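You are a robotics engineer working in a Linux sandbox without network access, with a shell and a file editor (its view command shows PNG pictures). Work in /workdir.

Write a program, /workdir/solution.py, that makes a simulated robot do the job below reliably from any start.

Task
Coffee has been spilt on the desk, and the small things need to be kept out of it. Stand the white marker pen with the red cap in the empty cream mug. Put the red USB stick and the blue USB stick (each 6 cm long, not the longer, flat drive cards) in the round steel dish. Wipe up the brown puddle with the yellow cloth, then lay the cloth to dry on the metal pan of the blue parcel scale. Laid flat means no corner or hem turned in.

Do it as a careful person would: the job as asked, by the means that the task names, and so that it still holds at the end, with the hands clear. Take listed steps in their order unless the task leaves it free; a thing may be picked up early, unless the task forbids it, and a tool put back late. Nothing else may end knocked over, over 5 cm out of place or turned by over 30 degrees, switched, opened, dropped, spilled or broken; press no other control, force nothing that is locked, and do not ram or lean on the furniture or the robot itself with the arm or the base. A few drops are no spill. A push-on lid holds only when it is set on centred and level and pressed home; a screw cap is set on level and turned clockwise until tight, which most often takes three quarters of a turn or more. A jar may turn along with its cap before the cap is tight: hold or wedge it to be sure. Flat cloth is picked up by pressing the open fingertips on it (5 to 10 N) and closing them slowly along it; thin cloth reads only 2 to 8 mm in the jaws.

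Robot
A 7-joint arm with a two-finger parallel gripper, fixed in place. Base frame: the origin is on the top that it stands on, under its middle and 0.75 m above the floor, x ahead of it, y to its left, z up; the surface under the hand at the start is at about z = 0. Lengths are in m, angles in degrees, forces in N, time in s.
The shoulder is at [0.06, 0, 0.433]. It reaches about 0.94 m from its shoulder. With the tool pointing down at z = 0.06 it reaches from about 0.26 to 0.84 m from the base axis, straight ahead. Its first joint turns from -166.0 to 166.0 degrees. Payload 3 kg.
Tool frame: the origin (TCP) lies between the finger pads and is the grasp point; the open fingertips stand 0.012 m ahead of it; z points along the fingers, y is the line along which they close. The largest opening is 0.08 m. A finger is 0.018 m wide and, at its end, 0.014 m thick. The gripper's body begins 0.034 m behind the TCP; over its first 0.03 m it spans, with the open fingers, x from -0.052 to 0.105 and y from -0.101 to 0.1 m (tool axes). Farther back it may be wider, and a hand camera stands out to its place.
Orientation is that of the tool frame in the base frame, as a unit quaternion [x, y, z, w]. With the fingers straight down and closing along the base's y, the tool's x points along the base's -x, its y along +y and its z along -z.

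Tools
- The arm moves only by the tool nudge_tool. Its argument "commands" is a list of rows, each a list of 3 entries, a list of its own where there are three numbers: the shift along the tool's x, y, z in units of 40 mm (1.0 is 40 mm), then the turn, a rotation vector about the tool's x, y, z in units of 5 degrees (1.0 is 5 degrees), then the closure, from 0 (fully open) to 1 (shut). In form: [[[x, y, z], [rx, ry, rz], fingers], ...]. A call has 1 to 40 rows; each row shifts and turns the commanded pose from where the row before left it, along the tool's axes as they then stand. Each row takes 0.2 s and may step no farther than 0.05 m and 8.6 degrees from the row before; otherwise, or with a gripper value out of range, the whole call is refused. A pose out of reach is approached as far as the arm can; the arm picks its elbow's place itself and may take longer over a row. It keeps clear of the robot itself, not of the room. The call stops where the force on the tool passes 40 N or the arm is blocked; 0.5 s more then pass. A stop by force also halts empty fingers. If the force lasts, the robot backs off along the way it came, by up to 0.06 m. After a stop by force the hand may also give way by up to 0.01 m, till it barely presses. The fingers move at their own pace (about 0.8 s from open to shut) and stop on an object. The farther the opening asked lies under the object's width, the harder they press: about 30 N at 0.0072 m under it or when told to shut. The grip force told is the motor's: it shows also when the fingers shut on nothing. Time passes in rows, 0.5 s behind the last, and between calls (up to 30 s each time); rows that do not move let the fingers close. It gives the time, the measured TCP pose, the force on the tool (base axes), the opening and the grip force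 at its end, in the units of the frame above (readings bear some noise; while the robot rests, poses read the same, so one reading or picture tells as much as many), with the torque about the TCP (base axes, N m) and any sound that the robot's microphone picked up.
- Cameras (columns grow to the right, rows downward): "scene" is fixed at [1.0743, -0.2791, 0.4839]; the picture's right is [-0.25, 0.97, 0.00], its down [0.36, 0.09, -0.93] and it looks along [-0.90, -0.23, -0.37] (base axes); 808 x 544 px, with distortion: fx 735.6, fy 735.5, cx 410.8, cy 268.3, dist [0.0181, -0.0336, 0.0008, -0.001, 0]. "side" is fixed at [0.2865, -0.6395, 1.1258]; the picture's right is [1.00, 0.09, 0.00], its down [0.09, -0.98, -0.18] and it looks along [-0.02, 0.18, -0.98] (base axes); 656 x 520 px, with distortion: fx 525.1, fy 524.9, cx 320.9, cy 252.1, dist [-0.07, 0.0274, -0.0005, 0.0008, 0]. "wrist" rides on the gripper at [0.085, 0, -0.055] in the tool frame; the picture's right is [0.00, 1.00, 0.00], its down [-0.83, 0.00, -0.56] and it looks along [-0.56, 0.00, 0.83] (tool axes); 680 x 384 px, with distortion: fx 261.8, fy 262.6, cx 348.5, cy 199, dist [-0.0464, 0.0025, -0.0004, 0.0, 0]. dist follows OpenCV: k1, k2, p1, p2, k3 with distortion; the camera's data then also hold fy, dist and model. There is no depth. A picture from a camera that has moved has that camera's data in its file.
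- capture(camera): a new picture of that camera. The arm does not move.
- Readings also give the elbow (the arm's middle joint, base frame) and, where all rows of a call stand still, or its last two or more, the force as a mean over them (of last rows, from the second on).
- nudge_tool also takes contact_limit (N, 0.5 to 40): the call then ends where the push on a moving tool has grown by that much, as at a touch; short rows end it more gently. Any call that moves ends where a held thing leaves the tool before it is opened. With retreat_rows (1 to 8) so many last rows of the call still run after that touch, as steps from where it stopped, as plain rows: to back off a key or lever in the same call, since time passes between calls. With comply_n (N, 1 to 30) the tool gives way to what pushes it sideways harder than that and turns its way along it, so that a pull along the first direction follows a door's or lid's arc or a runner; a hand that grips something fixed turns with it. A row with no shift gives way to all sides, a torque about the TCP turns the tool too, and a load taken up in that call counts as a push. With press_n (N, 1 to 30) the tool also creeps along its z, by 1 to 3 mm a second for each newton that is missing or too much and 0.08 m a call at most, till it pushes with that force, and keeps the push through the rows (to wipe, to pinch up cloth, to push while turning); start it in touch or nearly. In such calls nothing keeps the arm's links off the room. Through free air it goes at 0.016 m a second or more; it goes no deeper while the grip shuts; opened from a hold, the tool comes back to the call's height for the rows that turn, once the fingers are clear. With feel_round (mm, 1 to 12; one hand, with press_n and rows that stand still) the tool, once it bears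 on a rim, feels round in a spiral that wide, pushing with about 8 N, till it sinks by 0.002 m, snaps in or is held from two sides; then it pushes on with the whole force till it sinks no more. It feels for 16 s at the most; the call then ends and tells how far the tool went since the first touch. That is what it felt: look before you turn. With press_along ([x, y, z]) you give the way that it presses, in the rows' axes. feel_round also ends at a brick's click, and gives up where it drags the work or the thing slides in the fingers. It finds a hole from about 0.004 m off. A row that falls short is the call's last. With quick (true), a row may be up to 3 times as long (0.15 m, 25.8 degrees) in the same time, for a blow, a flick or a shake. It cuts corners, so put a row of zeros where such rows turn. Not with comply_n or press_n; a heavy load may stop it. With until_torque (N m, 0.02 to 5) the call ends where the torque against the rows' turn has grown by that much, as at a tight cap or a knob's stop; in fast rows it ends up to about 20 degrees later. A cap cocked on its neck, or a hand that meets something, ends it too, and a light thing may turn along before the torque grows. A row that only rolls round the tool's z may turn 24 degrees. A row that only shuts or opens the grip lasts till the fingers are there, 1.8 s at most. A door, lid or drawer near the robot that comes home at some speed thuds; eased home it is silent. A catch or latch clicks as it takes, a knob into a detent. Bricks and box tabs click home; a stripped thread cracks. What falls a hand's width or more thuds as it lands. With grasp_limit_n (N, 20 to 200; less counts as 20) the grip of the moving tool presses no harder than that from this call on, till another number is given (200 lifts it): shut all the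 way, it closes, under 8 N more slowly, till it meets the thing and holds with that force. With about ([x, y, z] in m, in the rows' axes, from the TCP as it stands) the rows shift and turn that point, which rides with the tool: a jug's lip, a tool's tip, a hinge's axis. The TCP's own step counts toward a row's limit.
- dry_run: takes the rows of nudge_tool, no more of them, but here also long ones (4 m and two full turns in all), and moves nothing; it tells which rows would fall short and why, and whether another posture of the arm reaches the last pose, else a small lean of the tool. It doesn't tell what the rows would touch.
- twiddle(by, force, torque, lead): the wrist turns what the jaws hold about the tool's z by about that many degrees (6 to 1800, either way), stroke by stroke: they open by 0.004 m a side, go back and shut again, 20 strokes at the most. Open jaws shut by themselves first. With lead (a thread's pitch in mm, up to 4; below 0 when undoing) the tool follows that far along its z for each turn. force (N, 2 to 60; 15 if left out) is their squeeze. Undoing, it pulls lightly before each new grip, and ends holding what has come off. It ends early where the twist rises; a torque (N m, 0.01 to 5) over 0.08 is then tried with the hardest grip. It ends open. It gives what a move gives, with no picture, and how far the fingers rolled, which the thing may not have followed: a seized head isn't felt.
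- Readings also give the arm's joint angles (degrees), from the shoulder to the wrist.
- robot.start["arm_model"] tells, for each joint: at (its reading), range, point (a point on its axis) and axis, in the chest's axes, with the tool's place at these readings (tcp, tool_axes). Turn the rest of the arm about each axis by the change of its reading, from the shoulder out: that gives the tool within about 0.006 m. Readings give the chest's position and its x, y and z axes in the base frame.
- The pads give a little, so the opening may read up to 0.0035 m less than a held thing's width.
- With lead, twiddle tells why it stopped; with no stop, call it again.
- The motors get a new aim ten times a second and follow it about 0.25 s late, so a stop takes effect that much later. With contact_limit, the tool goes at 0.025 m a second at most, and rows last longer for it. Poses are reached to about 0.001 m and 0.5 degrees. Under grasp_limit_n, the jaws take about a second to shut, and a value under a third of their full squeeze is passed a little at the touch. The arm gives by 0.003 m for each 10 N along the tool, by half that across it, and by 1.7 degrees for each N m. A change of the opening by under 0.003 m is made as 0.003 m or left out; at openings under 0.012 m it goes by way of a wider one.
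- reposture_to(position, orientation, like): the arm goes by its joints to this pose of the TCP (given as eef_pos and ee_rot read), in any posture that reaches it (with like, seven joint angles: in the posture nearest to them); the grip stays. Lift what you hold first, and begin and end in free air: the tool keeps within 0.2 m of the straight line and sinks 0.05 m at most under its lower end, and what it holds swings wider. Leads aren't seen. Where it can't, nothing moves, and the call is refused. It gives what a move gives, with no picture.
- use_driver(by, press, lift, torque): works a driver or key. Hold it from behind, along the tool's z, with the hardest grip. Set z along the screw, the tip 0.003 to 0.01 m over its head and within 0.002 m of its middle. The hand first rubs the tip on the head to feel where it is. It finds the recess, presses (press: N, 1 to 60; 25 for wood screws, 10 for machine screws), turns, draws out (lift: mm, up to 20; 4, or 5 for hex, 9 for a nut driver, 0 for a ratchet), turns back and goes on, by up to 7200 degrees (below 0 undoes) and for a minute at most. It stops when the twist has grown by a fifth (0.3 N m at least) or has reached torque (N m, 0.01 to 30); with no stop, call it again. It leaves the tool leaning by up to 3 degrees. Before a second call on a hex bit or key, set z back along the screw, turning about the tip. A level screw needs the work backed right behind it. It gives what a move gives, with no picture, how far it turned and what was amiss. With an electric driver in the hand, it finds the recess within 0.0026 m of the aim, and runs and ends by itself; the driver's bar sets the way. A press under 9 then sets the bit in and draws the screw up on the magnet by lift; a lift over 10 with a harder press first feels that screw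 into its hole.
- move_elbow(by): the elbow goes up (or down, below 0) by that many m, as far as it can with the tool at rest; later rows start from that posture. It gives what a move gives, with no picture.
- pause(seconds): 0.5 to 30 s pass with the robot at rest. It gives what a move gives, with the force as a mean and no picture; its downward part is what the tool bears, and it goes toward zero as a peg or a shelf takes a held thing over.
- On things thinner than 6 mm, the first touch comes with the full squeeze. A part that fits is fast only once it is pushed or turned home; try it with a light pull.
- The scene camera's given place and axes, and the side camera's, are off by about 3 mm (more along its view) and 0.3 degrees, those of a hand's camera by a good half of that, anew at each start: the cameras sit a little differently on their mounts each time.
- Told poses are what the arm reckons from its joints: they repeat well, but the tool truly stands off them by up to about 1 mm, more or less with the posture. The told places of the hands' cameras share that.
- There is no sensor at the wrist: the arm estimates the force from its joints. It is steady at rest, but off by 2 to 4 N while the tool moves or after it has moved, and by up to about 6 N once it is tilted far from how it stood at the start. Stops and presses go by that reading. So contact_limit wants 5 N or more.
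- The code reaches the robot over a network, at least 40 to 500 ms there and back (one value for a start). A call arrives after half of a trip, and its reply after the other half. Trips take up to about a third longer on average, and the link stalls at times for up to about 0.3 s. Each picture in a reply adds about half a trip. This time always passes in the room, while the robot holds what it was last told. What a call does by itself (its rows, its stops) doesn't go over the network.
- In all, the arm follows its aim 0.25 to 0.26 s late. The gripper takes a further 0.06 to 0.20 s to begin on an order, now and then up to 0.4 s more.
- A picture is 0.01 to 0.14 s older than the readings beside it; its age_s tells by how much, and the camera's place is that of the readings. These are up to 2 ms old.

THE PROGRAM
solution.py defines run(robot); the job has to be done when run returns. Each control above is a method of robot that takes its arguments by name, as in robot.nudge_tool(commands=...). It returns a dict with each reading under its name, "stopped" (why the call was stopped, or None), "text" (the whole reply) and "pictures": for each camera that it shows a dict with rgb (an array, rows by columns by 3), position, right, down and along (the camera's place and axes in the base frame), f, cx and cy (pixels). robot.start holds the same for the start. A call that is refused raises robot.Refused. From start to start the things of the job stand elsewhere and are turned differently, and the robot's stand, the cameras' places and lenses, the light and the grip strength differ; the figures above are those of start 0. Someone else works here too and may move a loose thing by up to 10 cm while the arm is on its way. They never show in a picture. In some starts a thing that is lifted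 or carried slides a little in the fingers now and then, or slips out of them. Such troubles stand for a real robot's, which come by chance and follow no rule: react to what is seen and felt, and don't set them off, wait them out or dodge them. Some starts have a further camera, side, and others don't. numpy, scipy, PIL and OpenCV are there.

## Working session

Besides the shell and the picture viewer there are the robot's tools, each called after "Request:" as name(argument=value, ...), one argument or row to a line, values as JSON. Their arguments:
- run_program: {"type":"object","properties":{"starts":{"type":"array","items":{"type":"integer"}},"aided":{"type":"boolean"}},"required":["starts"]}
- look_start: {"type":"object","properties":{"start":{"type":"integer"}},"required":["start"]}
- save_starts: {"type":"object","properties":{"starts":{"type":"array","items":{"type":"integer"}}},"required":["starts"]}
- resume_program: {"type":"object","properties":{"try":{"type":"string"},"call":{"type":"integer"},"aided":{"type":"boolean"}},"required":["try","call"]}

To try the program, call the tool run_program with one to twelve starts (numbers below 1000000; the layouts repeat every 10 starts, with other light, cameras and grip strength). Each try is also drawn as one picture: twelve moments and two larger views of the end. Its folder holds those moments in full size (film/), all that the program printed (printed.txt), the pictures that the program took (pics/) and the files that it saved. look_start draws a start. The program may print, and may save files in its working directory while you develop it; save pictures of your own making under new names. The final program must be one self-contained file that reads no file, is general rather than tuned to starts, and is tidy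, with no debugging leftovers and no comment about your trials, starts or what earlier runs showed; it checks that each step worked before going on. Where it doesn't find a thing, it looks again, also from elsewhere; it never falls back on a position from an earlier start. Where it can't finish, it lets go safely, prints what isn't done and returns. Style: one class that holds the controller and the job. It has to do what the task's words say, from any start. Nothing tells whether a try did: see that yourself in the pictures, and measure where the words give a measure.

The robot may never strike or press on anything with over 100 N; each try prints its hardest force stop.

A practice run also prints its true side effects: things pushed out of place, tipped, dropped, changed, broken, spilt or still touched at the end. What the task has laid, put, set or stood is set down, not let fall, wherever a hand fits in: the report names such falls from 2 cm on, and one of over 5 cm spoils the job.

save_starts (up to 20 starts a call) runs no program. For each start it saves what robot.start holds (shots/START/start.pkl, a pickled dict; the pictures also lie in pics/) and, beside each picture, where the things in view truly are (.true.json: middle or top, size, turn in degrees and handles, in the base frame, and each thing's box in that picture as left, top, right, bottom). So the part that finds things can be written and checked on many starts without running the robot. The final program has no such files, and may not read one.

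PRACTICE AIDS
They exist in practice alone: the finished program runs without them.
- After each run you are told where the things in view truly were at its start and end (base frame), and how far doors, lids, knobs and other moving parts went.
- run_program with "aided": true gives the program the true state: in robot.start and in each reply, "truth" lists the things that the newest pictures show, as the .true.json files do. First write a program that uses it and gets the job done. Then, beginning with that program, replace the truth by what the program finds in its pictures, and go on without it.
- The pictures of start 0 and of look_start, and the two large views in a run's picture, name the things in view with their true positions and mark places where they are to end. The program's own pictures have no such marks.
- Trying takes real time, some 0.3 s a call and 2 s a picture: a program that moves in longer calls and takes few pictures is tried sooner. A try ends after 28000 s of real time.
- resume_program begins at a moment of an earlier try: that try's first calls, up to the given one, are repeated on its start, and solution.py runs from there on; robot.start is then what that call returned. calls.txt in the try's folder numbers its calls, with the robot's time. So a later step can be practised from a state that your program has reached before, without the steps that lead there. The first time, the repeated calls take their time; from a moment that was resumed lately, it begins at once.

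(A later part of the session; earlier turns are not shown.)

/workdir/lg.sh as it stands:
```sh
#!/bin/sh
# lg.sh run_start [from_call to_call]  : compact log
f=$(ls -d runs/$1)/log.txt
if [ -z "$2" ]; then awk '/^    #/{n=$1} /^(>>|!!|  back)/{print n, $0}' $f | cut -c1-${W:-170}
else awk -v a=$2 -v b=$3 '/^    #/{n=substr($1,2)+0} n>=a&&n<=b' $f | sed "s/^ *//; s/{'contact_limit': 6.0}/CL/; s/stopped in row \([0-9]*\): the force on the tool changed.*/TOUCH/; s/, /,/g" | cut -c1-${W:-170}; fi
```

Request:
run_program(
  starts=[70,71,72,73,74,75,76,77,78,79],
  aided=true,
)

```text
start 70: the program ran to its end; ended at 702 s after 542 calls; force stops 1, the hardest at 40 N; side effects: usb red was dropped, not set down; usb blue was dropped, not set down; usb stick was let fall 12 cm into its place; usb stick was let fall 7 cm into its place; picture: runs/021_start70/film.png
truly, at the start (base frame, m): marker pen middle [0.156, -0.171, 0.009], turned -15.0 degrees; mug top [0.262, -0.445, 0.007], turned -135.0 degrees; usb stick middle [0.235, -0.576, 0.005], turned -125.0 degrees; dish top [0.156, -0.367, 0.014], turned -138.0 degrees; usb stick middle [0.115, -0.699, 0.005], turned -168.0 degrees; yellow microfibre cloth middle [0.456, -0.46, 0.003], its own corners [[0.57, -0.452, 0.003], [0.451, -0.35, 0.006], [0.346, -0.467, 0.003], [0.465, -0.569, 0.005]], 100% lying open; parcel scale pan top [0.317, -0.687, 0.032], turned 135.0 degrees; mug middle [0.249, -0.458, 0.048], turned -135.0 degrees; steel parts dish middle [0.156, -0.367, 0.021], turned -138.0 degrees; returned memory module middle [0.049, -0.311, 0.002], turned 149.0 degrees; spare heat sink middle [-0.014, -0.509, 0.016], turned 135.0 degrees; spray head middle [-0.028, -0.693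, 0.124], slid to 0.0 (shut 0.0, open 0.005); paste pot lid middle [-0.099, -0.41, 0.023], turned 135.0 degrees; spare memory module middle [-0.011, -0.279, 0.002], turned 116.0 degrees; thermal paste pot middle [-0.099, -0.41, 0.012], turned 135.0 degrees; rescue disc middle [-0.177, -0.488, 0.063], turned 135.0 degrees
truly, at the end (base frame, m): marker pen middle [0.333, -0.381, 0.01], turned 100.0 degrees; mug top [0.262, -0.445, 0.007], turned -135.0 degrees; usb stick middle [0.156, -0.359, 0.019], turned -93.0 degrees; dish top [0.156, -0.367, 0.014], turned -138.0 degrees; usb stick middle [0.124, -0.36, 0.023], turned 109.0 degrees; yellow microfibre cloth middle [0.314, -0.688, 0.035], its own corners [[0.318, -0.575, 0.035], [0.204, -0.683, 0.037], [0.311, -0.797, 0.035], [0.424, -0.687, 0.037]], 100% lying open; parcel scale pan top [0.317, -0.687, 0.032], turned 135.0 degrees; scale pan middle [0.316, -0.688, 0.03], slid to -0.0 (shut 0.0, open 0.004); parcel scale middle [0.332, -0.672, 0.011], turned 135.0 degrees; scale tare key middle [0.346, -0.57, 0.024], slid to -0.0 (shut 0.0, open 0.002); mug middle [0.249, -0.458, 0.048], turned -135.0 degrees; bud pot lid middle [0.202, -0.937, 0.081], turned 135.0 degrees; cotton bud middle [0.212, -0.923, 0.04], turned -38.0 degrees; cotton bud middle [0.199, -0.92, 0.04], turned 7.0 degrees; cotton bud middle [0.219, -0.935, 0.04], turned -83.0 degrees; cotton bud middle [0.188, -0.926, 0.04], turned 52.0 degrees
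truly, parts that move: spray head slides from 0 (shut) to 5 (open) mm: 0 at the start, 0 to 0 on the way, 0 at the end; scale tare key slides from 0 (shut) to 2 (open) mm: -0 at the start, -0 to -0 on the way, -0 at the end; scale pan slides from 0 (shut) to 4 (open) mm: -0 at the start, -0 to 0.5 on the way, -0 at the end
Trouble: the arm ran into something.
Trouble: the marker slipped out of the fingers.
Trouble: the marker could not be lined up with the mug.
Trouble: the marker could not be lined up with the mug.
Trouble: the marker slipped out of the fingers.
Trouble: the marker slipped out of the fingers.
Trouble: the red stick slipped out of the fingers.
Trouble: the blue stick slipped out of the fingers.
Not done: stand the marker in the mug.

start 71: the program ran to its end; ended at 1084 s after 1115 calls; force stops 0; side effects: usb red was dropped, not set down; usb stick was let fall 5 cm into its place; usb stick was let fall 4 cm into its place; picture: runs/021_start71/film.png
truly, at the start (base frame, m): marker pen middle [0.274, 0.112, 0.009], turned 3.0 degrees; mug top [0.542, -0.151, 0.007], turned 165.0 degrees; usb stick middle [0.499, -0.253, 0.005], turned 152.0 degrees; dish top [0.37, -0.21, 0.014], turned 180.0 degrees; usb stick middle [0.552, -0.404, 0.005], turned 13.0 degrees; yellow microfibre cloth middle [0.648, -0.004, 0.003], its own corners [[0.723, 0.083, 0.003], [0.566, 0.071, 0.006], [0.575, -0.086, 0.003], [0.732, -0.074, 0.005]], 100% lying open; parcel scale pan top [0.71, -0.262, 0.032], turned 180.0 degrees; paste pot lid middle [0.22, -0.36, 0.023], turned 180.0 degrees; rescue disc middle [0.22, -0.47, 0.063], turned 180.0 degrees; drawer tray middle [0.07, -0.478, 0.618], turned 180.0 degrees; thermal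 paste pot middle [0.22, -0.36, 0.012], turned 180.0 degrees; blue microfibre cloth middle [0.317, -0.482, 0.603], its own corners [[0.374, -0.429, 0.603], [0.269, -0.429, 0.606], [0.261, -0.533, 0.603], [0.366, -0.534, 0.604]], 100% lying open; spare memory module middle [0.19, -0.205, 0.002], turned 161.0 degrees; backup disc middle [0.22, -0.498, 0.063], turned 180.0 degrees; returned memory module middle [0.255, -0.185, 0.002], turned -166.0 degrees; memory tester middle [0.05, -0.35, 0.02], turned 180.0 degrees
truly, at the end (base frame, m): marker pen middle [0.525, -0.153, 0.073], turned 1.0 degrees; mug top [0.542, -0.151, 0.007], turned 165.0 degrees; usb stick middle [0.336, -0.223, 0.019], turned 141.0 degrees; dish top [0.37, -0.21, 0.014], turned 180.0 degrees; usb stick middle [0.45, -0.235, 0.028], turned -13.0 degrees; yellow microfibre cloth middle [0.709, -0.263, 0.035], its own corners [[0.629, -0.183, 0.035], [0.63, -0.339, 0.037], [0.786, -0.34, 0.035], [0.783, -0.183, 0.037]], 100% lying open; parcel scale pan top [0.71, -0.262, 0.032], turned 180.0 degrees; scale pan middle [0.71, -0.263, 0.03], slid to -0.0 (shut 0.0, open 0.004); parcel scale middle [0.71, -0.24, 0.011], turned 180.0 degrees; scale tare key middle [0.648, -0.158, 0.024], slid to -0.0 (shut 0.0, open 0.002); mug middle [0.525, -0.147, 0.048], turned 165.0 degrees; bud pot lid middle [0.805, -0.52, 0.081], turned 180.0 degrees; cotton bud middle [0.803, -0.503, 0.04], turned 7.0 degrees; cotton bud middle [0.791, -0.51, 0.04], turned 52.0 degrees; cotton bud middle [0.816, -0.507, 0.04], turned -38.0 degrees; cotton bud middle [0.788, -0.522, 0.04], turned 97.0 degrees
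truly, parts that move: scale tare key slides from 0 (shut) to 2 (open) mm: -0 at the start, -0 to -0 on the way, -0 at the end; scale pan slides from 0 (shut) to 4 (open) mm: -0 at the start, -0 to 0.6 on the way, -0 at the end; spray head slides from 0 (shut) to 5 (open) mm: 0 at the start, 0 to 0 on the way, 0 at the end; top pedestal drawer slides from 0 (shut) to 455 (open) mm: 0 at the start, 0 to 0 on the way, 0 at the end; test key slides from 0 (shut) to 2 (open) mm: -0 at the start, -0 to -0 on the way, -0 at the end
Trouble: the marker slipped out of the fingers.
Trouble: the red stick slipped out of the fingers.
Trouble: the blue stick slipped out of the fingers.
Trouble: the blue stick is nowhere to be seen.
Trouble: the blue stick is nowhere to be seen.
Trouble: the blue stick is not where it was.
Trouble: the blue stick is not where it was.
Trouble: the blue stick is nowhere to be seen.
Not done: put the blue USB stick in the dish.

start 72: the program ran to its end; ended at 403 s after 308 calls; force stops 0; side effects: usb red was dropped, not set down; usb stick was let fall 8 cm into its place; usb stick was let fall 5 cm into its place; picture: runs/021_start72/film.png
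truly, at the start (base frame, m): marker pen middle [0.25, 0.299, 0.009], turned -33.0 degrees; mug top [0.41, 0.226, 0.007], turned -45.0 degrees; usb stick middle [0.27, 0.157, 0.005], turned -156.0 degrees; dish top [0.375, 0.078, 0.014], turned -135.0 degrees; usb stick middle [0.556, 0.009, 0.005], turned -2.0 degrees; yellow microfibre cloth middle [0.425, 0.42, 0.003], its own corners [[0.417, 0.535, 0.003], [0.314, 0.415, 0.006], [0.431, 0.311, 0.003], [0.534, 0.43, 0.005]], 100% lying open; parcel scale pan top [0.652, 0.282, 0.032], turned -135.0 degrees; mug middle [0.423, 0.214, 0.048], turned -45.0 degrees; scale tare key middle [0.535, 0.311, 0.024], slid to -0.0 (shut 0.0, open 0.002); steel parts dish middle [0.375, 0.078, 0.021], turned -135.0 degrees
truly, at the end (base frame, m): marker pen middle [0.41, 0.228, 0.075], turned -175.0 degrees; mug top [0.41, 0.226, 0.007], turned -45.0 degrees; usb stick middle [0.36, 0.073, 0.019], turned -150.0 degrees; dish top [0.375, 0.078, 0.014], turned -135.0 degrees; usb stick middle [0.406, 0.076, 0.019], turned 64.0 degrees; yellow microfibre cloth middle [0.652, 0.278, 0.035], its own corners [[0.539, 0.283, 0.035], [0.646, 0.168, 0.035], [0.759, 0.274, 0.035], [0.652, 0.387, 0.036]], 100% lying open; parcel scale pan top [0.652, 0.282, 0.032], turned -135.0 degrees; scale pan middle [0.652, 0.281, 0.03], slid to -0.0 (shut 0.0, open 0.004); parcel scale middle [0.636, 0.297, 0.011], turned -135.0 degrees; scale tare key middle [0.535, 0.311, 0.024], slid to -0.0 (shut 0.0, open 0.002); mug middle [0.423, 0.214, 0.048], turned -45.0 degrees; bud pot lid middle [0.902, 0.166, 0.081], turned -135.0 degrees; cotton bud middle [0.888, 0.177, 0.04], turned 52.0 degrees; cotton bud middle [0.884, 0.164, 0.04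], turned 97.0 degrees; cotton bud middle [0.9, 0.184, 0.04], turned 7.0 degrees; cotton bud middle [0.891, 0.153, 0.04], turned 142.0 degrees
truly, parts that move: scale tare key slides from 0 (shut) to 2 (open) mm: -0 at the start, -0 to -0 on the way, -0 at the end; scale pan slides from 0 (shut) to 4 (open) mm: -0 at the start, -0 to 0.5 on the way, -0 at the end; spray head slides from 0 (shut) to 5 (open) mm: 0 at the start, 0 to 0 on the way, 0 at the end; top pedestal drawer slides from 0 (shut) to 455 (open) mm: 0 at the start, 0 to 0 on the way, 0 at the end
Trouble: the marker slipped out of the fingers.
Trouble: the red stick slipped out of the fingers.
Trouble: the blue stick slipped out of the fingers.
The job is done.

start 73: the program ran to its end; ended at 356 s after 302 calls; force stops 0; side effects: usb red was dropped, not set down; usb blue was dropped, not set down; usb stick was let fall 6 cm into its place; usb stick was let fall 5 cm into its place; picture: runs/021_start73/film.png
truly, at the start (base frame, m): marker pen middle [0.198, 0.267, 0.009], turned -111.0 degrees; mug top [0.389, 0.211, 0.007], turned -146.0 degrees; usb stick middle [0.595, 0.235, 0.005], turned 157.0 degrees; dish top [0.484, 0.091, 0.014], turned 45.0 degrees; usb stick middle [0.657, 0.12, 0.005], turned -89.0 degrees; yellow microfibre cloth middle [0.496, 0.42, 0.003], its own corners [[0.488, 0.535, 0.003], [0.385, 0.415, 0.006], [0.502, 0.311, 0.003], [0.605, 0.43, 0.005]], 100% lying open; parcel scale pan top [0.723, 0.281, 0.032], turned -135.0 degrees; mug middle [0.374, 0.201, 0.048], turned -146.0 degrees; scale tare key middle [0.605, 0.311, 0.024], slid to -0.0 (shut 0.0, open 0.002)
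truly, at the end (base frame, m): marker pen middle [0.371, 0.217, 0.073], turned 151.0 degrees; mug top [0.389, 0.211, 0.007], turned -146.0 degrees; usb stick middle [0.508, 0.066, 0.019], turned -162.0 degrees; dish top [0.484, 0.09, 0.014], turned 45.0 degrees; usb stick middle [0.482, 0.103, 0.019], turned -161.0 degrees; yellow microfibre cloth middle [0.722, 0.279, 0.035], its own corners [[0.608, 0.281, 0.035], [0.717, 0.169, 0.037], [0.83, 0.277, 0.035], [0.72, 0.388, 0.036]], 100% lying open; parcel scale pan top [0.723, 0.281, 0.032], turned -135.0 degrees; scale pan middle [0.723, 0.281, 0.03], slid to -0.0 (shut 0.0, open 0.004); parcel scale middle [0.707, 0.297, 0.011], turned -135.0 degrees; scale tare key middle [0.605, 0.311, 0.024], slid to -0.0 (shut 0.0, open 0.002); bud pot lid middle [0.972, 0.166, 0.081], turned -135.0 degrees; cotton bud middle [0.959, 0.177, 0.04], turned 52.0 degrees; cotton bud middle [0.955, 0.164, 0.04], turned 97.0 degrees; cotton bud middle [0.97, 0.183, 0.04], turned 7.0 degrees; cotton bud middle [0.962, 0.153, 0.04], turned 142.0 degrees; cotton bud middle [0.983, 0.18, 0.04], turned -38.0 degrees
truly, parts that move: scale tare key slides from 0 (shut) to 2 (open) mm: -0 at the start, -0 to -0 on the way, -0 at the end; scale pan slides from 0 (shut) to 4 (open) mm: -0 at the start, -0 to 0.5 on the way, -0 at the end; spray head slides from 0 (shut) to 5 (open) mm: 0 at the start, 0 to 0 on the way, 0 at the end; top pedestal drawer slides from 0 (shut) to 455 (open) mm: 0 at the start, 0 to 0 on the way, 0 at the end
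Trouble: the marker slipped out of the fingers.
Trouble: the red stick slipped out of the fingers.
Trouble: the blue stick slipped out of the fingers.
The job is done.

start 74: the program ran to its end; ended at 492 s after 352 calls; force stops 0; side effects: usb red was dropped, not set down; usb stick was let fall 5 cm into its place; picture: runs/021_start74/film.png
truly, at the start (base frame, m): marker pen middle [0.264, 0.051, 0.009], turned 5.0 degrees; mug top [0.48, 0.089, 0.007], turned 157.0 degrees; usb stick middle [0.492, -0.216, 0.005], turned -140.0 degrees; dish top [0.37, -0.21, 0.014], turned 180.0 degrees; usb stick middle [0.725, -0.416, 0.005], turned -104.0 degrees; yellow microfibre cloth middle [0.648, -0.004, 0.003], its own corners [[0.723, 0.083, 0.003], [0.566, 0.071, 0.006], [0.575, -0.086, 0.003], [0.732, -0.074, 0.005]], 100% lying open; parcel scale pan top [0.71, -0.262, 0.032], turned 180.0 degrees; mug middle [0.464, 0.096, 0.048], turned 157.0 degrees; scale tare key middle [0.648, -0.158, 0.024], slid to -0.0 (shut 0.0, open 0.002); steel parts dish middle [0.37, -0.21, 0.021], turned 180.0 degrees; parcel scale middle [0.71, -0.24, 0.011], turned 180.0 degrees; scale pan middle [0.71, -0.263, 0.03], slid to -0.0 (shut 0.0, open 0.004)
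truly, at the end (base frame, m): marker pen middle [0.469, 0.103, 0.073], turned -59.0 degrees; mug top [0.48, 0.089, 0.007], turned 157.0 degrees; usb stick middle [0.38, -0.227, 0.019], turned 170.0 degrees; dish top [0.37, -0.21, 0.014], turned 180.0 degrees; usb stick middle [0.364, -0.192, 0.019], turned -150.0 degrees; yellow microfibre cloth middle [0.709, -0.261, 0.035], its own corners [[0.632, -0.179, 0.035], [0.628, -0.336, 0.037], [0.784, -0.338, 0.035], [0.787, -0.184, 0.036]], 100% lying open; parcel scale pan top [0.71, -0.262, 0.032], turned 180.0 degrees; scale pan middle [0.71, -0.263, 0.03], slid to -0.0 (shut 0.0, open 0.004); parcel scale middle [0.71, -0.24, 0.011], turned 180.0 degrees; scale tare key middle [0.648, -0.158, 0.024], slid to -0.0 (shut 0.0, open 0.002); bud pot lid middle [0.805, -0.52, 0.081], turned 180.0 degrees; cotton bud middle [0.803, -0.503, 0.04], turned 7.0 degrees; cotton bud middle [0.791, -0.51, 0.04], turned 52.0 degrees; cotton bud middle [0.816, -0.507, 0.04], turned -38.0 degrees; cotton bud middle [0.788, -0.522, 0.04], turned 97.0 degrees; cotton bud middle [0.822, -0.518, 0.04], turned -83.0 degrees
truly, parts that move: scale tare key slides from 0 (shut) to 2 (open) mm: -0 at the start, -0 to -0 on the way, -0 at the end; scale pan slides from 0 (shut) to 4 (open) mm: -0 at the start, -0 to 0.5 on the way, -0 at the end; spray head slides from 0 (shut) to 5 (open) mm: 0 at the start, 0 to 0 on the way, 0 at the end
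Trouble: the marker slipped out of the fingers.
Trouble: the red stick slipped out of the fingers.
Trouble: the blue stick slipped out of the fingers.
The job is done.

start 75: the program ran to its end; ended at 549 s after 388 calls; force stops 0; side effects: usb red was dropped, not set down; usb blue was dropped, not set down; usb stick was let fall 5 cm into its place; usb stick was let fall 10 cm into its place; picture: runs/021_start75/film.png
truly, at the start (base frame, m): marker pen middle [0.266, 0.177, 0.009], turned -171.0 degrees; mug top [0.514, 0.121, 0.007], turned -45.0 degrees; usb stick middle [0.366, 0.156, 0.005], turned -141.0 degrees; dish top [0.41, 0.042, 0.014], turned -135.0 degrees; usb stick middle [0.724, -0.006, 0.005], turned -111.0 degrees; yellow microfibre cloth middle [0.46, 0.385, 0.003], its own corners [[0.452, 0.499, 0.003], [0.35, 0.38, 0.006], [0.467, 0.275, 0.003], [0.569, 0.395, 0.005]], 100% lying open; parcel scale pan top [0.687, 0.246, 0.032], turned -135.0 degrees; rescue disc middle [0.488, -0.247, 0.063], turned -135.0 degrees; backup disc middle [0.507, -0.267, 0.063], turned -135.0 degrees; drivers disc middle [0.527, -0.287, 0.063], turned -135.0 degrees; disc rack middle [0.509, -0.269, 0.023], turned -135.0 degrees; green precision screwdriver middle [0.62, -0.211, 0.068], turned 175.0 degrees; pen pot middle [0.622, -0.184, 0.049], turned -135.0 degrees; red precision screwdriver middle [0.649, -0.189, 0.068], turned -100.0 degrees; paste pot lid middle [0.41, -0.17, 0.023], turned -135.0 degrees; spray head middle [0.693, -0.099, 0.124], slid to 0.0 (shut 0.0, open 0.005)
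truly, at the end (base frame, m): marker pen middle [0.59, 0.179, 0.009], turned -26.0 degrees; mug top [0.514, 0.12, 0.007], turned -48.0 degrees; usb stick middle [0.38, 0.052, 0.019], turned 136.0 degrees; dish top [0.41, 0.042, 0.014], turned -135.0 degrees; usb stick middle [0.439, 0.047, 0.019], turned -100.0 degrees; yellow microfibre cloth middle [0.685, 0.244, 0.035], its own corners [[0.572, 0.247, 0.035], [0.68, 0.134, 0.037], [0.794, 0.242, 0.035], [0.683, 0.353, 0.036]], 100% lying open; parcel scale pan top [0.687, 0.246, 0.032], turned -135.0 degrees; scale pan middle [0.688, 0.246, 0.03], slid to -0.0 (shut 0.0, open 0.004); parcel scale middle [0.672, 0.262, 0.011], turned -135.0 degrees; scale tare key middle [0.57, 0.276, 0.024], slid to -0.0 (shut 0.0, open 0.002); mug middle [0.526, 0.107, 0.048], turned -48.0 degrees; bud pot lid middle [0.937, 0.131, 0.081], turned -135.0 degrees; cotton bud middle [0.923, 0.141, 0.04], turned 52.0 degrees; cotton bud middle [0.92, 0.129, 0.04], turned 97.0 degrees; cotton bud middle [0.935, 0.148, 0.04], turned 7.0 degrees; cotton bud middle [0.926, 0.117, 0.04], turned 142.0 degrees
truly, parts that move: spray head slides from 0 (shut) to 5 (open) mm: 0 at the start, 0 to 0 on the way, 0 at the end; scale tare key slides from 0 (shut) to 2 (open) mm: -0 at the start, -0 to -0 on the way, -0 at the end; scale pan slides from 0 (shut) to 4 (open) mm: -0 at the start, -0 to 0.6 on the way, -0 at the end
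Trouble: the marker slipped out of the fingers.
Trouble: the hand met something on its way to the marker.
Trouble: the hand met something on its way to the marker.
Trouble: the hand met something on its way to the marker.
Trouble: the hand met something on its way to the marker.
Trouble: the hand met something on its way to the marker.
Trouble: the red stick slipped out of the fingers.
Trouble: the blue stick slipped out of the fingers.
Not done: stand the marker in the mug.

start 76: the program ran to its end; ended at 394 s after 317 calls; force stops 0; side effects: usb red was dropped, not set down; usb blue was dropped, not set down; usb stick was let fall 8 cm into its place; usb stick was let fall 12 cm into its place; picture: runs/021_start76/film.png
truly, at the start (base frame, m): marker pen middle [0.209, 0.242, 0.009], turned 84.0 degrees; mug top [0.41, 0.226, 0.007], turned -45.0 degrees; usb stick middle [0.51, 0.131, 0.005], turned -87.0 degrees; dish top [0.375, 0.078, 0.014], turned -135.0 degrees; usb stick middle [0.716, 0.067, 0.005], turned 4.0 degrees; yellow microfibre cloth middle [0.425, 0.42, 0.003], its own corners [[0.417, 0.535, 0.003], [0.314, 0.415, 0.006], [0.431, 0.311, 0.003], [0.534, 0.43, 0.005]], 100% lying open; parcel scale pan top [0.652, 0.282, 0.032], turned -135.0 degrees; spray head middle [0.658, -0.064, 0.124], slid to 0.0 (shut 0.0, open 0.005); screen cleaner middle [0.658, -0.064, 0.056], turned -135.0 degrees; pen pot middle [0.587, -0.148, 0.049], turned -135.0 degrees; red precision screwdriver middle [0.614, -0.153, 0.068], turned -100.0 degrees; green precision screwdriver middle [0.585, -0.175, 0.068], turned 175.0 degrees; spare heat sink middle [0.474, -0.049, 0.016], turned -135.0 degrees; rescue disc middle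 [0.452, -0.212, 0.063], turned -135.0 degrees; backup disc middle [0.472, -0.232, 0.063], turned -135.0 degrees; drivers disc middle [0.492, -0.251, 0.063], turned -135.0 degrees
truly, at the end (base frame, m): marker pen middle [0.396, 0.216, 0.073], turned -140.0 degrees; mug top [0.41, 0.226, 0.007], turned -45.0 degrees; usb stick middle [0.41, 0.074, 0.019], turned -102.0 degrees; dish top [0.375, 0.078, 0.014], turned -135.0 degrees; usb stick middle [0.376, 0.072, 0.019], turned -107.0 degrees; yellow microfibre cloth middle [0.654, 0.279, 0.035], its own corners [[0.541, 0.282, 0.035], [0.649, 0.168, 0.037], [0.761, 0.276, 0.035], [0.653, 0.388, 0.036]], 100% lying open; parcel scale pan top [0.652, 0.282, 0.032], turned -135.0 degrees; scale pan middle [0.652, 0.281, 0.03], slid to -0.0 (shut 0.0, open 0.004); parcel scale middle [0.636, 0.297, 0.011], turned -135.0 degrees; scale tare key middle [0.535, 0.311, 0.024], slid to -0.0 (shut 0.0, open 0.002); mug middle [0.423, 0.214, 0.048], turned -45.0 degrees; bud pot lid middle [0.902, 0.166, 0.081], turned -135.0 degrees; cotton bud middle [0.888, 0.177, 0.04], turned 52.0 degrees; cotton bud middle [0.884, 0.164, 0.04], turned 97.0 degrees; cotton bud middle [0.9, 0.184, 0.04], turned 7.0 degrees; cotton bud middle [0.891, 0.153, 0.04], turned 142.0 degrees
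truly, parts that move: spray head slides from 0 (shut) to 5 (open) mm: 0 at the start, 0 to 0 on the way, 0 at the end; scale tare key slides from 0 (shut) to 2 (open) mm: -0 at the start, -0 to -0 on the way, -0 at the end; scale pan slides from 0 (shut) to 4 (open) mm: -0 at the start, -0 to 0.6 on the way, -0 at the end
Trouble: the marker slipped out of the fingers.
Trouble: the red stick slipped out of the fingers.
Trouble: the blue stick slipped out of the fingers.
The job is done.

start 77: the program ran to its end; ended at 428 s after 338 calls; force stops 0; side effects: usb red was dropped, not set down; usb stick was let fall 15 cm into its place; picture: runs/021_start77/film.png
truly, at the start (base frame, m): marker pen middle [0.309, 0.302, 0.009], turned 129.0 degrees; mug top [0.467, 0.171, 0.007], turned -40.0 degrees; usb stick middle [0.56, 0.075, 0.005], turned 28.0 degrees; dish top [0.332, 0.106, 0.014], turned 134.0 degrees; usb stick middle [0.792, -0.032, 0.005], turned -98.0 degrees; yellow microfibre cloth middle [0.46, 0.385, 0.003], its own corners [[0.452, 0.499, 0.003], [0.35, 0.38, 0.006], [0.467, 0.276, 0.003], [0.569, 0.395, 0.005]], 100% lying open; parcel scale pan top [0.687, 0.246, 0.032], turned -135.0 degrees; mug middle [0.481, 0.159, 0.048], turned -40.0 degrees; scale tare key middle [0.57, 0.276, 0.024], slid to -0.0 (shut 0.0, open 0.002); steel parts dish middle [0.332, 0.106, 0.021], turned 134.0 degrees
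truly, at the end (base frame, m): marker pen middle [0.45, 0.169, 0.072], turned -166.0 degrees; mug top [0.467, 0.171, 0.007], turned -40.0 degrees; usb stick middle [0.324, 0.125, 0.019], turned -179.0 degrees; dish top [0.332, 0.106, 0.014], turned 134.0 degrees; usb stick middle [0.327, 0.084, 0.019], turned -180.0 degrees; yellow microfibre cloth middle [0.685, 0.246, 0.035], its own corners [[0.572, 0.248, 0.035], [0.681, 0.136, 0.037], [0.794, 0.244, 0.035], [0.682, 0.355, 0.036]], 100% lying open; parcel scale pan top [0.687, 0.246, 0.032], turned -135.0 degrees; scale pan middle [0.688, 0.246, 0.03], slid to -0.0 (shut 0.0, open 0.004); parcel scale middle [0.672, 0.262, 0.011], turned -135.0 degrees; scale tare key middle [0.57, 0.276, 0.024], slid to -0.0 (shut 0.0, open 0.002); mug middle [0.481, 0.159, 0.048], turned -40.0 degrees; bud pot lid middle [0.937, 0.131, 0.081], turned -135.0 degrees; cotton bud middle [0.923, 0.142, 0.04], turned 52.0 degrees; cotton bud middle [0.92, 0.129, 0.04], turned 97.0 degrees; cotton bud middle [0.935, 0.148, 0.04], turned 7.0 degrees; cotton bud middle [0.926, 0.117, 0.04], turned 142.0 degrees
truly, parts that move: scale tare key slides from 0 (shut) to 2 (open) mm: -0 at the start, -0 to -0 on the way, -0 at the end; scale pan slides from 0 (shut) to 4 (open) mm: -0 at the start, -0 to 0.4 on the way, -0 at the end; spray head slides from 0 (shut) to 5 (open) mm: 0 at the start, 0 to 0 on the way, 0 at the end
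Trouble: the marker slipped out of the fingers.
Trouble: the red stick slipped out of the fingers.
Trouble: the blue stick slipped out of the fingers.
The job is done.

start 78: the program ran to its end; ended at 347 s after 298 calls; force stops 0; side effects: usb red was dropped, not set down; usb blue was dropped, not set down; usb stick was let fall 12 cm into its place; usb stick was let fall 12 cm into its place; picture: runs/021_start78/film.png
truly, at the start (base frame, m): marker pen middle [0.259, -0.093, 0.009], turned -93.0 degrees; mug top [0.45, -0.18, 0.007], turned -90.0 degrees; usb stick middle [0.513, -0.3, 0.005], turned 27.0 degrees; dish top [0.32, -0.26, 0.014], turned 180.0 degrees; usb stick middle [0.559, -0.541, 0.005], turned 47.0 degrees; yellow microfibre cloth middle [0.598, -0.054, 0.003], its own corners [[0.673, 0.033, 0.003], [0.516, 0.021, 0.006], [0.525, -0.136, 0.003], [0.682, -0.124, 0.005]], 100% lying open; parcel scale pan top [0.66, -0.312, 0.032], turned 180.0 degrees; spray head middle [0.42, -0.56, 0.124], slid to 0.0 (shut 0.0, open 0.005); spare heat sink middle [0.3, -0.42, 0.016], turned 180.0 degrees; steel parts dish middle [0.32, -0.26, 0.021], turned 180.0 degrees; screen cleaner middle [0.42, -0.56, 0.056], turned 180.0 degrees; mug middle [0.45, -0.198, 0.048], turned -90.0 degrees; pen pot middle [0.31, -0.57, 0.049], turned 180.0 degrees; paste pot lid middle [0.17, -0.41, 0.023], turned 180.0 degrees; red precision screwdriver middle [0.325, -0.593, 0.068], turned -145.0 degrees; rescue disc middle [0.17, -0.52, 0.063], turned 180.0 degrees
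truly, at the end (base frame, m): marker pen middle [0.433, -0.176, 0.073], turned -16.0 degrees; mug top [0.45, -0.18, 0.007], turned -90.0 degrees; usb stick middle [0.297, -0.275, 0.019], turned -153.0 degrees; dish top [0.32, -0.26, 0.014], turned 180.0 degrees; usb stick middle [0.332, -0.23, 0.019], turned -43.0 degrees; yellow microfibre cloth middle [0.658, -0.315, 0.035], its own corners [[0.58, -0.232, 0.035], [0.576, -0.389, 0.037], [0.732, -0.394, 0.035], [0.734, -0.238, 0.036]], 100% lying open; parcel scale pan top [0.66, -0.312, 0.032], turned 180.0 degrees; scale pan middle [0.66, -0.313, 0.03], slid to -0.0 (shut 0.0, open 0.004); parcel scale middle [0.66, -0.29, 0.011], turned 180.0 degrees; scale tare key middle [0.598, -0.208, 0.024], slid to -0.0 (shut 0.0, open 0.002); mug middle [0.45, -0.198, 0.048], turned -90.0 degrees; bud pot lid middle [0.755, -0.57, 0.081], turned 180.0 degrees; cotton bud middle [0.753, -0.553, 0.04], turned 7.0 degrees; cotton bud middle [0.741, -0.56, 0.04], turned 52.0 degrees; cotton bud middle [0.766, -0.557, 0.04], turned -38.0 degrees; cotton bud middle [0.738, -0.572, 0.04], turned 97.0 degrees
truly, parts that move: spray head slides from 0 (shut) to 5 (open) mm: 0 at the start, 0 to 0 on the way, 0 at the end; scale tare key slides from 0 (shut) to 2 (open) mm: -0 at the start, -0 to -0 on the way, -0 at the end; scale pan slides from 0 (shut) to 4 (open) mm: -0 at the start, -0 to 0.4 on the way, -0 at the end; top pedestal drawer slides from 0 (shut) to 455 (open) mm: 0 at the start, 0 to 0 on the way, 0 at the end
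Trouble: the marker slipped out of the fingers.
Trouble: the red stick slipped out of the fingers.
Trouble: the blue stick slipped out of the fingers.
The job is done.

start 79: the program ran to its end; ended at 481 s after 361 calls; force stops 0; side effects: usb red was dropped, not set down; usb blue was dropped, not set down; usb stick was let fall 10 cm into its place; usb stick was let fall 8 cm into its place; picture: runs/021_start79/film.png
truly, at the start (base frame, m): marker pen middle [0.344, -0.023, 0.009], turned 107.0 degrees; mug top [0.514, -0.239, 0.007], turned -171.0 degrees; usb stick middle [0.443, -0.386, 0.005], turned 46.0 degrees; dish top [0.32, -0.26, 0.014], turned 180.0 degrees; usb stick middle [0.545, -0.577, 0.005], turned -69.0 degrees; yellow microfibre cloth middle [0.598, -0.054, 0.003], its own corners [[0.673, 0.033, 0.003], [0.516, 0.021, 0.006], [0.525, -0.136, 0.003], [0.682, -0.124, 0.005]], 100% lying open; parcel scale pan top [0.66, -0.312, 0.032], turned 180.0 degrees; mug middle [0.496, -0.242, 0.048], turned -171.0 degrees; scale tare key middle [0.598, -0.208, 0.024], slid to -0.0 (shut 0.0, open 0.002); steel parts dish middle [0.32, -0.26, 0.021], turned 180.0 degrees; scale pan middle [0.66, -0.313, 0.03], slid to -0.0 (shut 0.0, open 0.004); parcel scale middle [0.66, -0.29, 0.011], turned 180.0 degrees
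truly, at the end (base frame, m): marker pen middle [0.511, -0.245, 0.068], turned 98.0 degrees; mug top [0.514, -0.234, 0.007], turned -169.0 degrees; usb stick middle [0.35, -0.258, 0.019], turned 105.0 degrees; dish top [0.32, -0.26, 0.014], turned 180.0 degrees; usb stick middle [0.321, -0.233, 0.019], turned 112.0 degrees; yellow microfibre cloth middle [0.661, -0.316, 0.035], its own corners [[0.582, -0.235, 0.035], [0.581, -0.392, 0.037], [0.737, -0.394, 0.035], [0.736, -0.237, 0.037]], 100% lying open; parcel scale pan top [0.66, -0.312, 0.032], turned 180.0 degrees; scale pan middle [0.66, -0.313, 0.03], slid to -0.0 (shut 0.0, open 0.004); parcel scale middle [0.66, -0.29, 0.011], turned 180.0 degrees; scale tare key middle [0.598, -0.208, 0.024], slid to -0.0 (shut 0.0, open 0.002); mug middle [0.496, -0.238, 0.048], turned -169.0 degrees; bud pot lid middle [0.755, -0.57, 0.081], turned 180.0 degrees; cotton bud middle [0.753, -0.553, 0.04], turned 7.0 degrees; cotton bud middle [0.741, -0.56, 0.04], turned 52.0 degrees; cotton bud middle [0.766, -0.557, 0.04], turned -38.0 degrees; cotton bud middle [0.738, -0.572, 0.04], turned 97.0 degrees
truly, parts that move: scale tare key slides from 0 (shut) to 2 (open) mm: -0 at the start, -0 to -0 on the way, -0 at the end; scale pan slides from 0 (shut) to 4 (open) mm: -0 at the start, -0 to 0.6 on the way, -0 at the end; spray head slides from 0 (shut) to 5 (open) mm: 0 at the start, 0 to 0 on the way, 0 at the end
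Trouble: the marker slipped out of the fingers.
Trouble: the red stick slipped out of the fingers.
Trouble: the blue stick slipped out of the fingers.
The job is done.
```

```bash
cd /workdir; W=140 ./lg.sh 021_start70 | grep -v "locate" | sed -n '3,40p' | cut -c1-140;  W=220 ./lg.sh 021_start70 50 68 | grep -v cap | cut -c1-200
```

```text
#38 >> stand_marker
#45 >> pick marker g
#58 !! lower RuntimeError('the arm ran into something')
#58 !! pick RuntimeError('the arm ran into something')
#58 !! stand_marker RuntimeError('the arm ran into something')
#58 >> let_go None
#59 >> stand_marker
#66 >> pick marker g
#80 >> bring_marker {grasp=<[202,-182,16] y-15 t31> gap=0.042 pitch=32 grip={tip=[94,0,68] axis=[848,0,530]} upends=True cost=2.627 total=3.
#84 !! bring_marker RuntimeError('the marker slipped out of the fingers')
#84 !! stand_marker RuntimeError('the marker slipped out of the fingers')
#84 >> let_go None
#85 >> stand_marker
#99 >> pick marker g
#113 >> bring_marker {grasp=<[327,-354,15] y-69 t-14> gap=0.042 pitch=-14 grip={tip=[-108,0,33] axis=[-970,0,242]} upends=True cost=10.27 to
#156 >> unwind
#157 !! REFUSED reposture_to it found no way there; nothing moved
#165 >> unwind
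#166 !! REFUSED reposture_to it found no way there; nothing moved
#169 >> unwind
#170 !! REFUSED reposture_to it found no way there; nothing moved
#178 !! bring_marker RuntimeError('the marker could not be lined up with the mug')
#178 !! stand_marker RuntimeError('the marker could not be lined up with the mug')
#178 >> let_go <[327,-353,15] y-69 t-14>
#183 >> stand_marker
#183 >> unwind
#199 >> pick marker g
#213 >> bring_marker {grasp=<[324,-348,15] y-69 t-14> gap=0.042 pitch=-14 grip={tip=[-108,0,33] axis=[-970,0,242]} upends=True cost=10.95 to
#273 !! bring_marker RuntimeError('the marker could not be lined up with the mug')
#273 !! stand_marker RuntimeError('the marker could not be lined up with the mug')
#273 >> let_go <[324,-348,14] y-69 t-14>
#278 >> stand_marker
#293 >> pick marker g
#307 !! pick RuntimeError('the marker slipped out of the fingers')
#307 !! stand_marker RuntimeError('the marker slipped out of the fingers')
#307 >> let_go None
#309 >> stand_marker
#323 >> pick marker g
#51 t 48.5 1  <[234,-225,180] y-59 t27> F [-1.0,0.1,1.1] gap 0.08 0.1 q [-67,4,13,158,3,45,4]  
= measure marker {centre=[156,-169,9] axis=[967,-255,0] yaw=-14.77 lift=0 misfit=0.006945} cpu0.2
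= choose {grasp=<[202,-181,16] y-14 t31> gap=0.042 pitch=32 grip={tip=[94,0,68] axis=[848,0,530]} upends=True cost=0.4999 total=1.069} cpu0.0
#54 t 52.4 9  <[217,-184,87] y-14 t32> F [-1.3,0.3,0.1] gap 0.042 0.0 q [-58,23,10,158,-39,34,6]  
#55 t 54.7 8 CL <[203,-181,62] y-15 t32> F [-1.8,-0.9,0.9] gap 0.042 0.1 q [-56,28,5,157,-45,30,11]  
= lower 0 cpu0.0
= still_there marker [-1,0,0] cpu0.0
#57 t 58.5 12 CL <[202,-181,15] y-14 t31> F [-0.1,0.9,1.2] gap 0.042 0.1 q [-53,39,2,152,-52,25,16] stopped in row 12: the force on the tool passed its limit at 40 N (the 
#58 t 59.7 2  <[202,-181,46] y-14 t31> F [0.3,0.6,0.4] gap 0.042 0.0 q [-55,32,4,155,-48,28,13]  
!! lower RuntimeError('the arm ran into something')
!! pick RuntimeError('the arm ran into something')
!! stand_marker RuntimeError('the arm ran into something')
>> let_go None
#59 t 61.4 5  <[203,-180,180] y-14 t31> F [-0.9,0.6,-1.3] gap 0.042 0.0 q [-60,-2,16,167,-20,45,-11]  
>> stand_marker
>> locate mug
= choose {cost=0 total=0.3478} cpu0.0
#61 t 64.4 10  <[258,-435,225] y-65 t12> F [-1.9,1.1,1.4] gap 0.08 0.0 q [-73,14,7,133,-3,46,2]  
#63 t 65.7 1  <[276,-469,224] y-65 t11> F [1.2,0.0,0.1] gap 0.08 0.1 q [-72,19,7,125,-3,48,2]  
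#65 t 67.0 1  <[311,-453,224] y-65 t12> F [-0.3,1.9,1.4] gap 0.08 0.0 q [-69,19,8,125,-2,48,6]  
= measure mug {centre=[263,-442,95] score=0.7421} cpu0.1
>> pick marker g
>> locate marker
= choose {cost=1.667 total=1.858} cpu0.0
#68 t 70.2 6  <[219,-280,180] y-60 t26> F [-1.7,-0.1,1.3] gap 0.08 0.1 q [-68,8,7,152,-1,47,1]  
```

```bash
cd /workdir && W=200 ./lg.sh 021_start70 106 135 | grep -v " cap" | sed 's/ F \[[^]]*\]//' | cut -c1-150; echo ...;  W=200 ./lg.sh 021_start70 300 308 | grep -v " cap" | cut -c1-150; python3 rd.py 3 0.7 021_start70:56,110,116,126,136,304
```

```text
= measure marker {centre=[343,-396,9] axis=[-346,938,0] yaw=110.3 lift=0 misfit=0.006188} cpu0.3
= choose {grasp=<[327,-354,15] y-69 t-14> gap=0.042 pitch=-14 grip={tip=[-108,0,33] axis=[-970,0,242]} upends=True cost=10.27 total=11.18} cpu0.1
#108 t 123.3 6  <[325,-348,89] y-69 t-14> gap 0.042 0.1 q [-40,33,-11,150,-5,-16,26]  
#109 t 125.6 8 CL <[326,-355,61] y-69 t-13> gap 0.042 0.1 q [-41,38,-11,146,-5,-17,26]  
= lower 0 cpu0.0
= still_there marker [0,0,0] cpu0.1
#111 t 129.1 12 CL <[327,-353,15] y-70 t-14> gap 0.042 0.1 q [-41,48,-10,142,-4,-22,27]  
= lower 0 cpu0.0
#112 t 130.9 1  <[327,-353,15] y-69 t-14> gap 0.0192 35.1 q [-41,48,-10,142,-4,-22,27]  
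#113 t 132.7 5  <[324,-347,89] y-69 t-13> gap 0.0192 34.7 q [-40,32,-11,150,-4,-16,25]  
>> bring_marker {grasp=<[327,-354,15] y-69 t-14> gap=0.042 pitch=-14 grip={tip=[-108,0,33] axis=[-970,0,242]} upends=True cost=10.27 total=11.18}
= choose {cost=8.903 stand=<[260,-441,119] y-19 t67> total=9.828} cpu0.1
#115 t 137.6 19  <[273,-387,232] y-19 t68> gap 0.0192 35.7 q [-27,39,-23,106,-17,98,-27]  
TRUE marker pen [[0.273,-0.387,0.188],164.0,83]
= measure mug None cpu0.0
= recheck mug [None,pic] cpu0.1
= in_hand {tip=[-84,0,52] axis=[-883,0,469]}
>> locate mug
= choose {cost=0 total=0.5036} cpu0.0
#118 t 141.8 14  <[258,-434,225] y-65 t11> gap 0.0192 34.8 q [-37,15,-28,133,10,46,-8]  
TRUE marker pen [[0.273,-0.466,0.202],115.0,31]
#120 t 143.2 1  <[277,-469,223] y-65 t12> gap 0.0192 34.7 q [-38,21,-27,124,13,50,-8]  
TRUE marker pen [[0.292,-0.501,0.2],115.0,32]
#122 t 144.6 1  <[312,-453,225] y-64 t11> gap 0.0192 34.8 q [-36,21,-26,124,13,49,-6]  
TRUE marker pen [[0.327,-0.485,0.202],116.0,31]
= measure mug {centre=[263,-443,95] score=0.7476} cpu0.1
= choose {cost=6.998 stand=<[262,-442,105] y-59 t53> total=7.488} cpu0.1
#125 t 148.2 6  <[307,-409,218] y-59 t54> gap 0.0192 35.0 q [-41,42,-22,95,10,100,-8]  
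TRUE marker pen [[0.312,-0.42,0.18],121.0,68]
= measure mug None cpu0.0
= recheck mug [None,pic] cpu0.1
= in_hand {tip=[-70,0,73] axis=[-788,0,616]}
>> locate mug
= choose {cost=0 total=0.4134} cpu0.0
#128 t 151.4 8  <[259,-435,224] y-65 t12> gap 0.0192 35.4 q [-37,16,-28,133,10,46,-8]  
TRUE marker pen [[0.273,-0.466,0.203],115.0,30]
#130 t 152.8 1  <[276,-471,224] y-65 t11> gap 0.0192 35.1 q [-39,21,-27,125,12,49,-9]  
TRUE marker pen [[0.289,-0.501,0.205],115.0,30]
#132 t 154.4 2  <[311,-454,224] y-65 t11> gap 0.0192 35.3 q [-36,21,-25,124,13,49,-5]  
TRUE marker pen [[0.325,-0.483,0.204],115.0,30]
= measure mug {centre=[263,-443,95] score=0.7361} cpu0.1
= choose {cost=2.064 stand=<[268,-448,109] y-40 t44> total=2.565} cpu0.1
#135 t 158.4 8  <[228,-485,223] y-40 t44> gap 0.0192 34.7 q [-42,38,-26,101,-4,84,-27]  
...
= measure marker {centre=[338,-388,9] axis=[-331,944,0] yaw=109.3 lift=0 misfit=0.005292} cpu0.3
= choose {grasp=<[323,-345,15] y-250 t13> gap=0.042 pitch=14 grip={tip=[108,0,33] axis=[970,0,242]} upends=True cost=9.083 total=11.16} cpu0.1
#302 t 374.1 24  <[322,-338,89] y-250 t14> F [1.3,-0.7,1.0] gap 0.0423 0.0 q [-31,34,-24,150,-29,-18,-130]  
#303 t 376.4 8 CL <[323,-345,60] y-250 t13> F [0.3,-0.2,-0.6] gap 0.0423 0.1 q [-32,40,-23,146,-28,-20,-129]  
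= lower 0 cpu0.0
= still_there marker [0,0,0] cpu0.0
#305 t 380.0 12 CL <[324,-345,16] y-250 t13> F [0.1,2.0,-1.4] gap 0.0423 0.1 q [-33,49,-21,142,-24,-24,-131]  
= lower 0 cpu0.0
#306 t 381.6 1  <[323,-345,16] y-250 t13> F [-0.1,1.9,-1.5] gap 0.0192 35.1 q [-33,49,-21,142,-24,-24,-131]  
#307 t 383.0 5  <[322,-343,70] y-250 t14> F [-0.6,-0.9,-1.2] gap 0.0 27.1 q [-32,38,-23,148,-27,-19,-131] stopped in row 4: the held thing left the to
!! pick RuntimeError('the marker slipped out of the fingers')
!! stand_marker RuntimeError('the marker slipped out of the fingers')
>> let_go None
#308 t 384.7 3  <[322,-342,70] y-250 t13> F [-0.7,-0.8,-0.7] gap 0.02 0.1 q [-32,38,-23,148,-27,-19,-131]  
```

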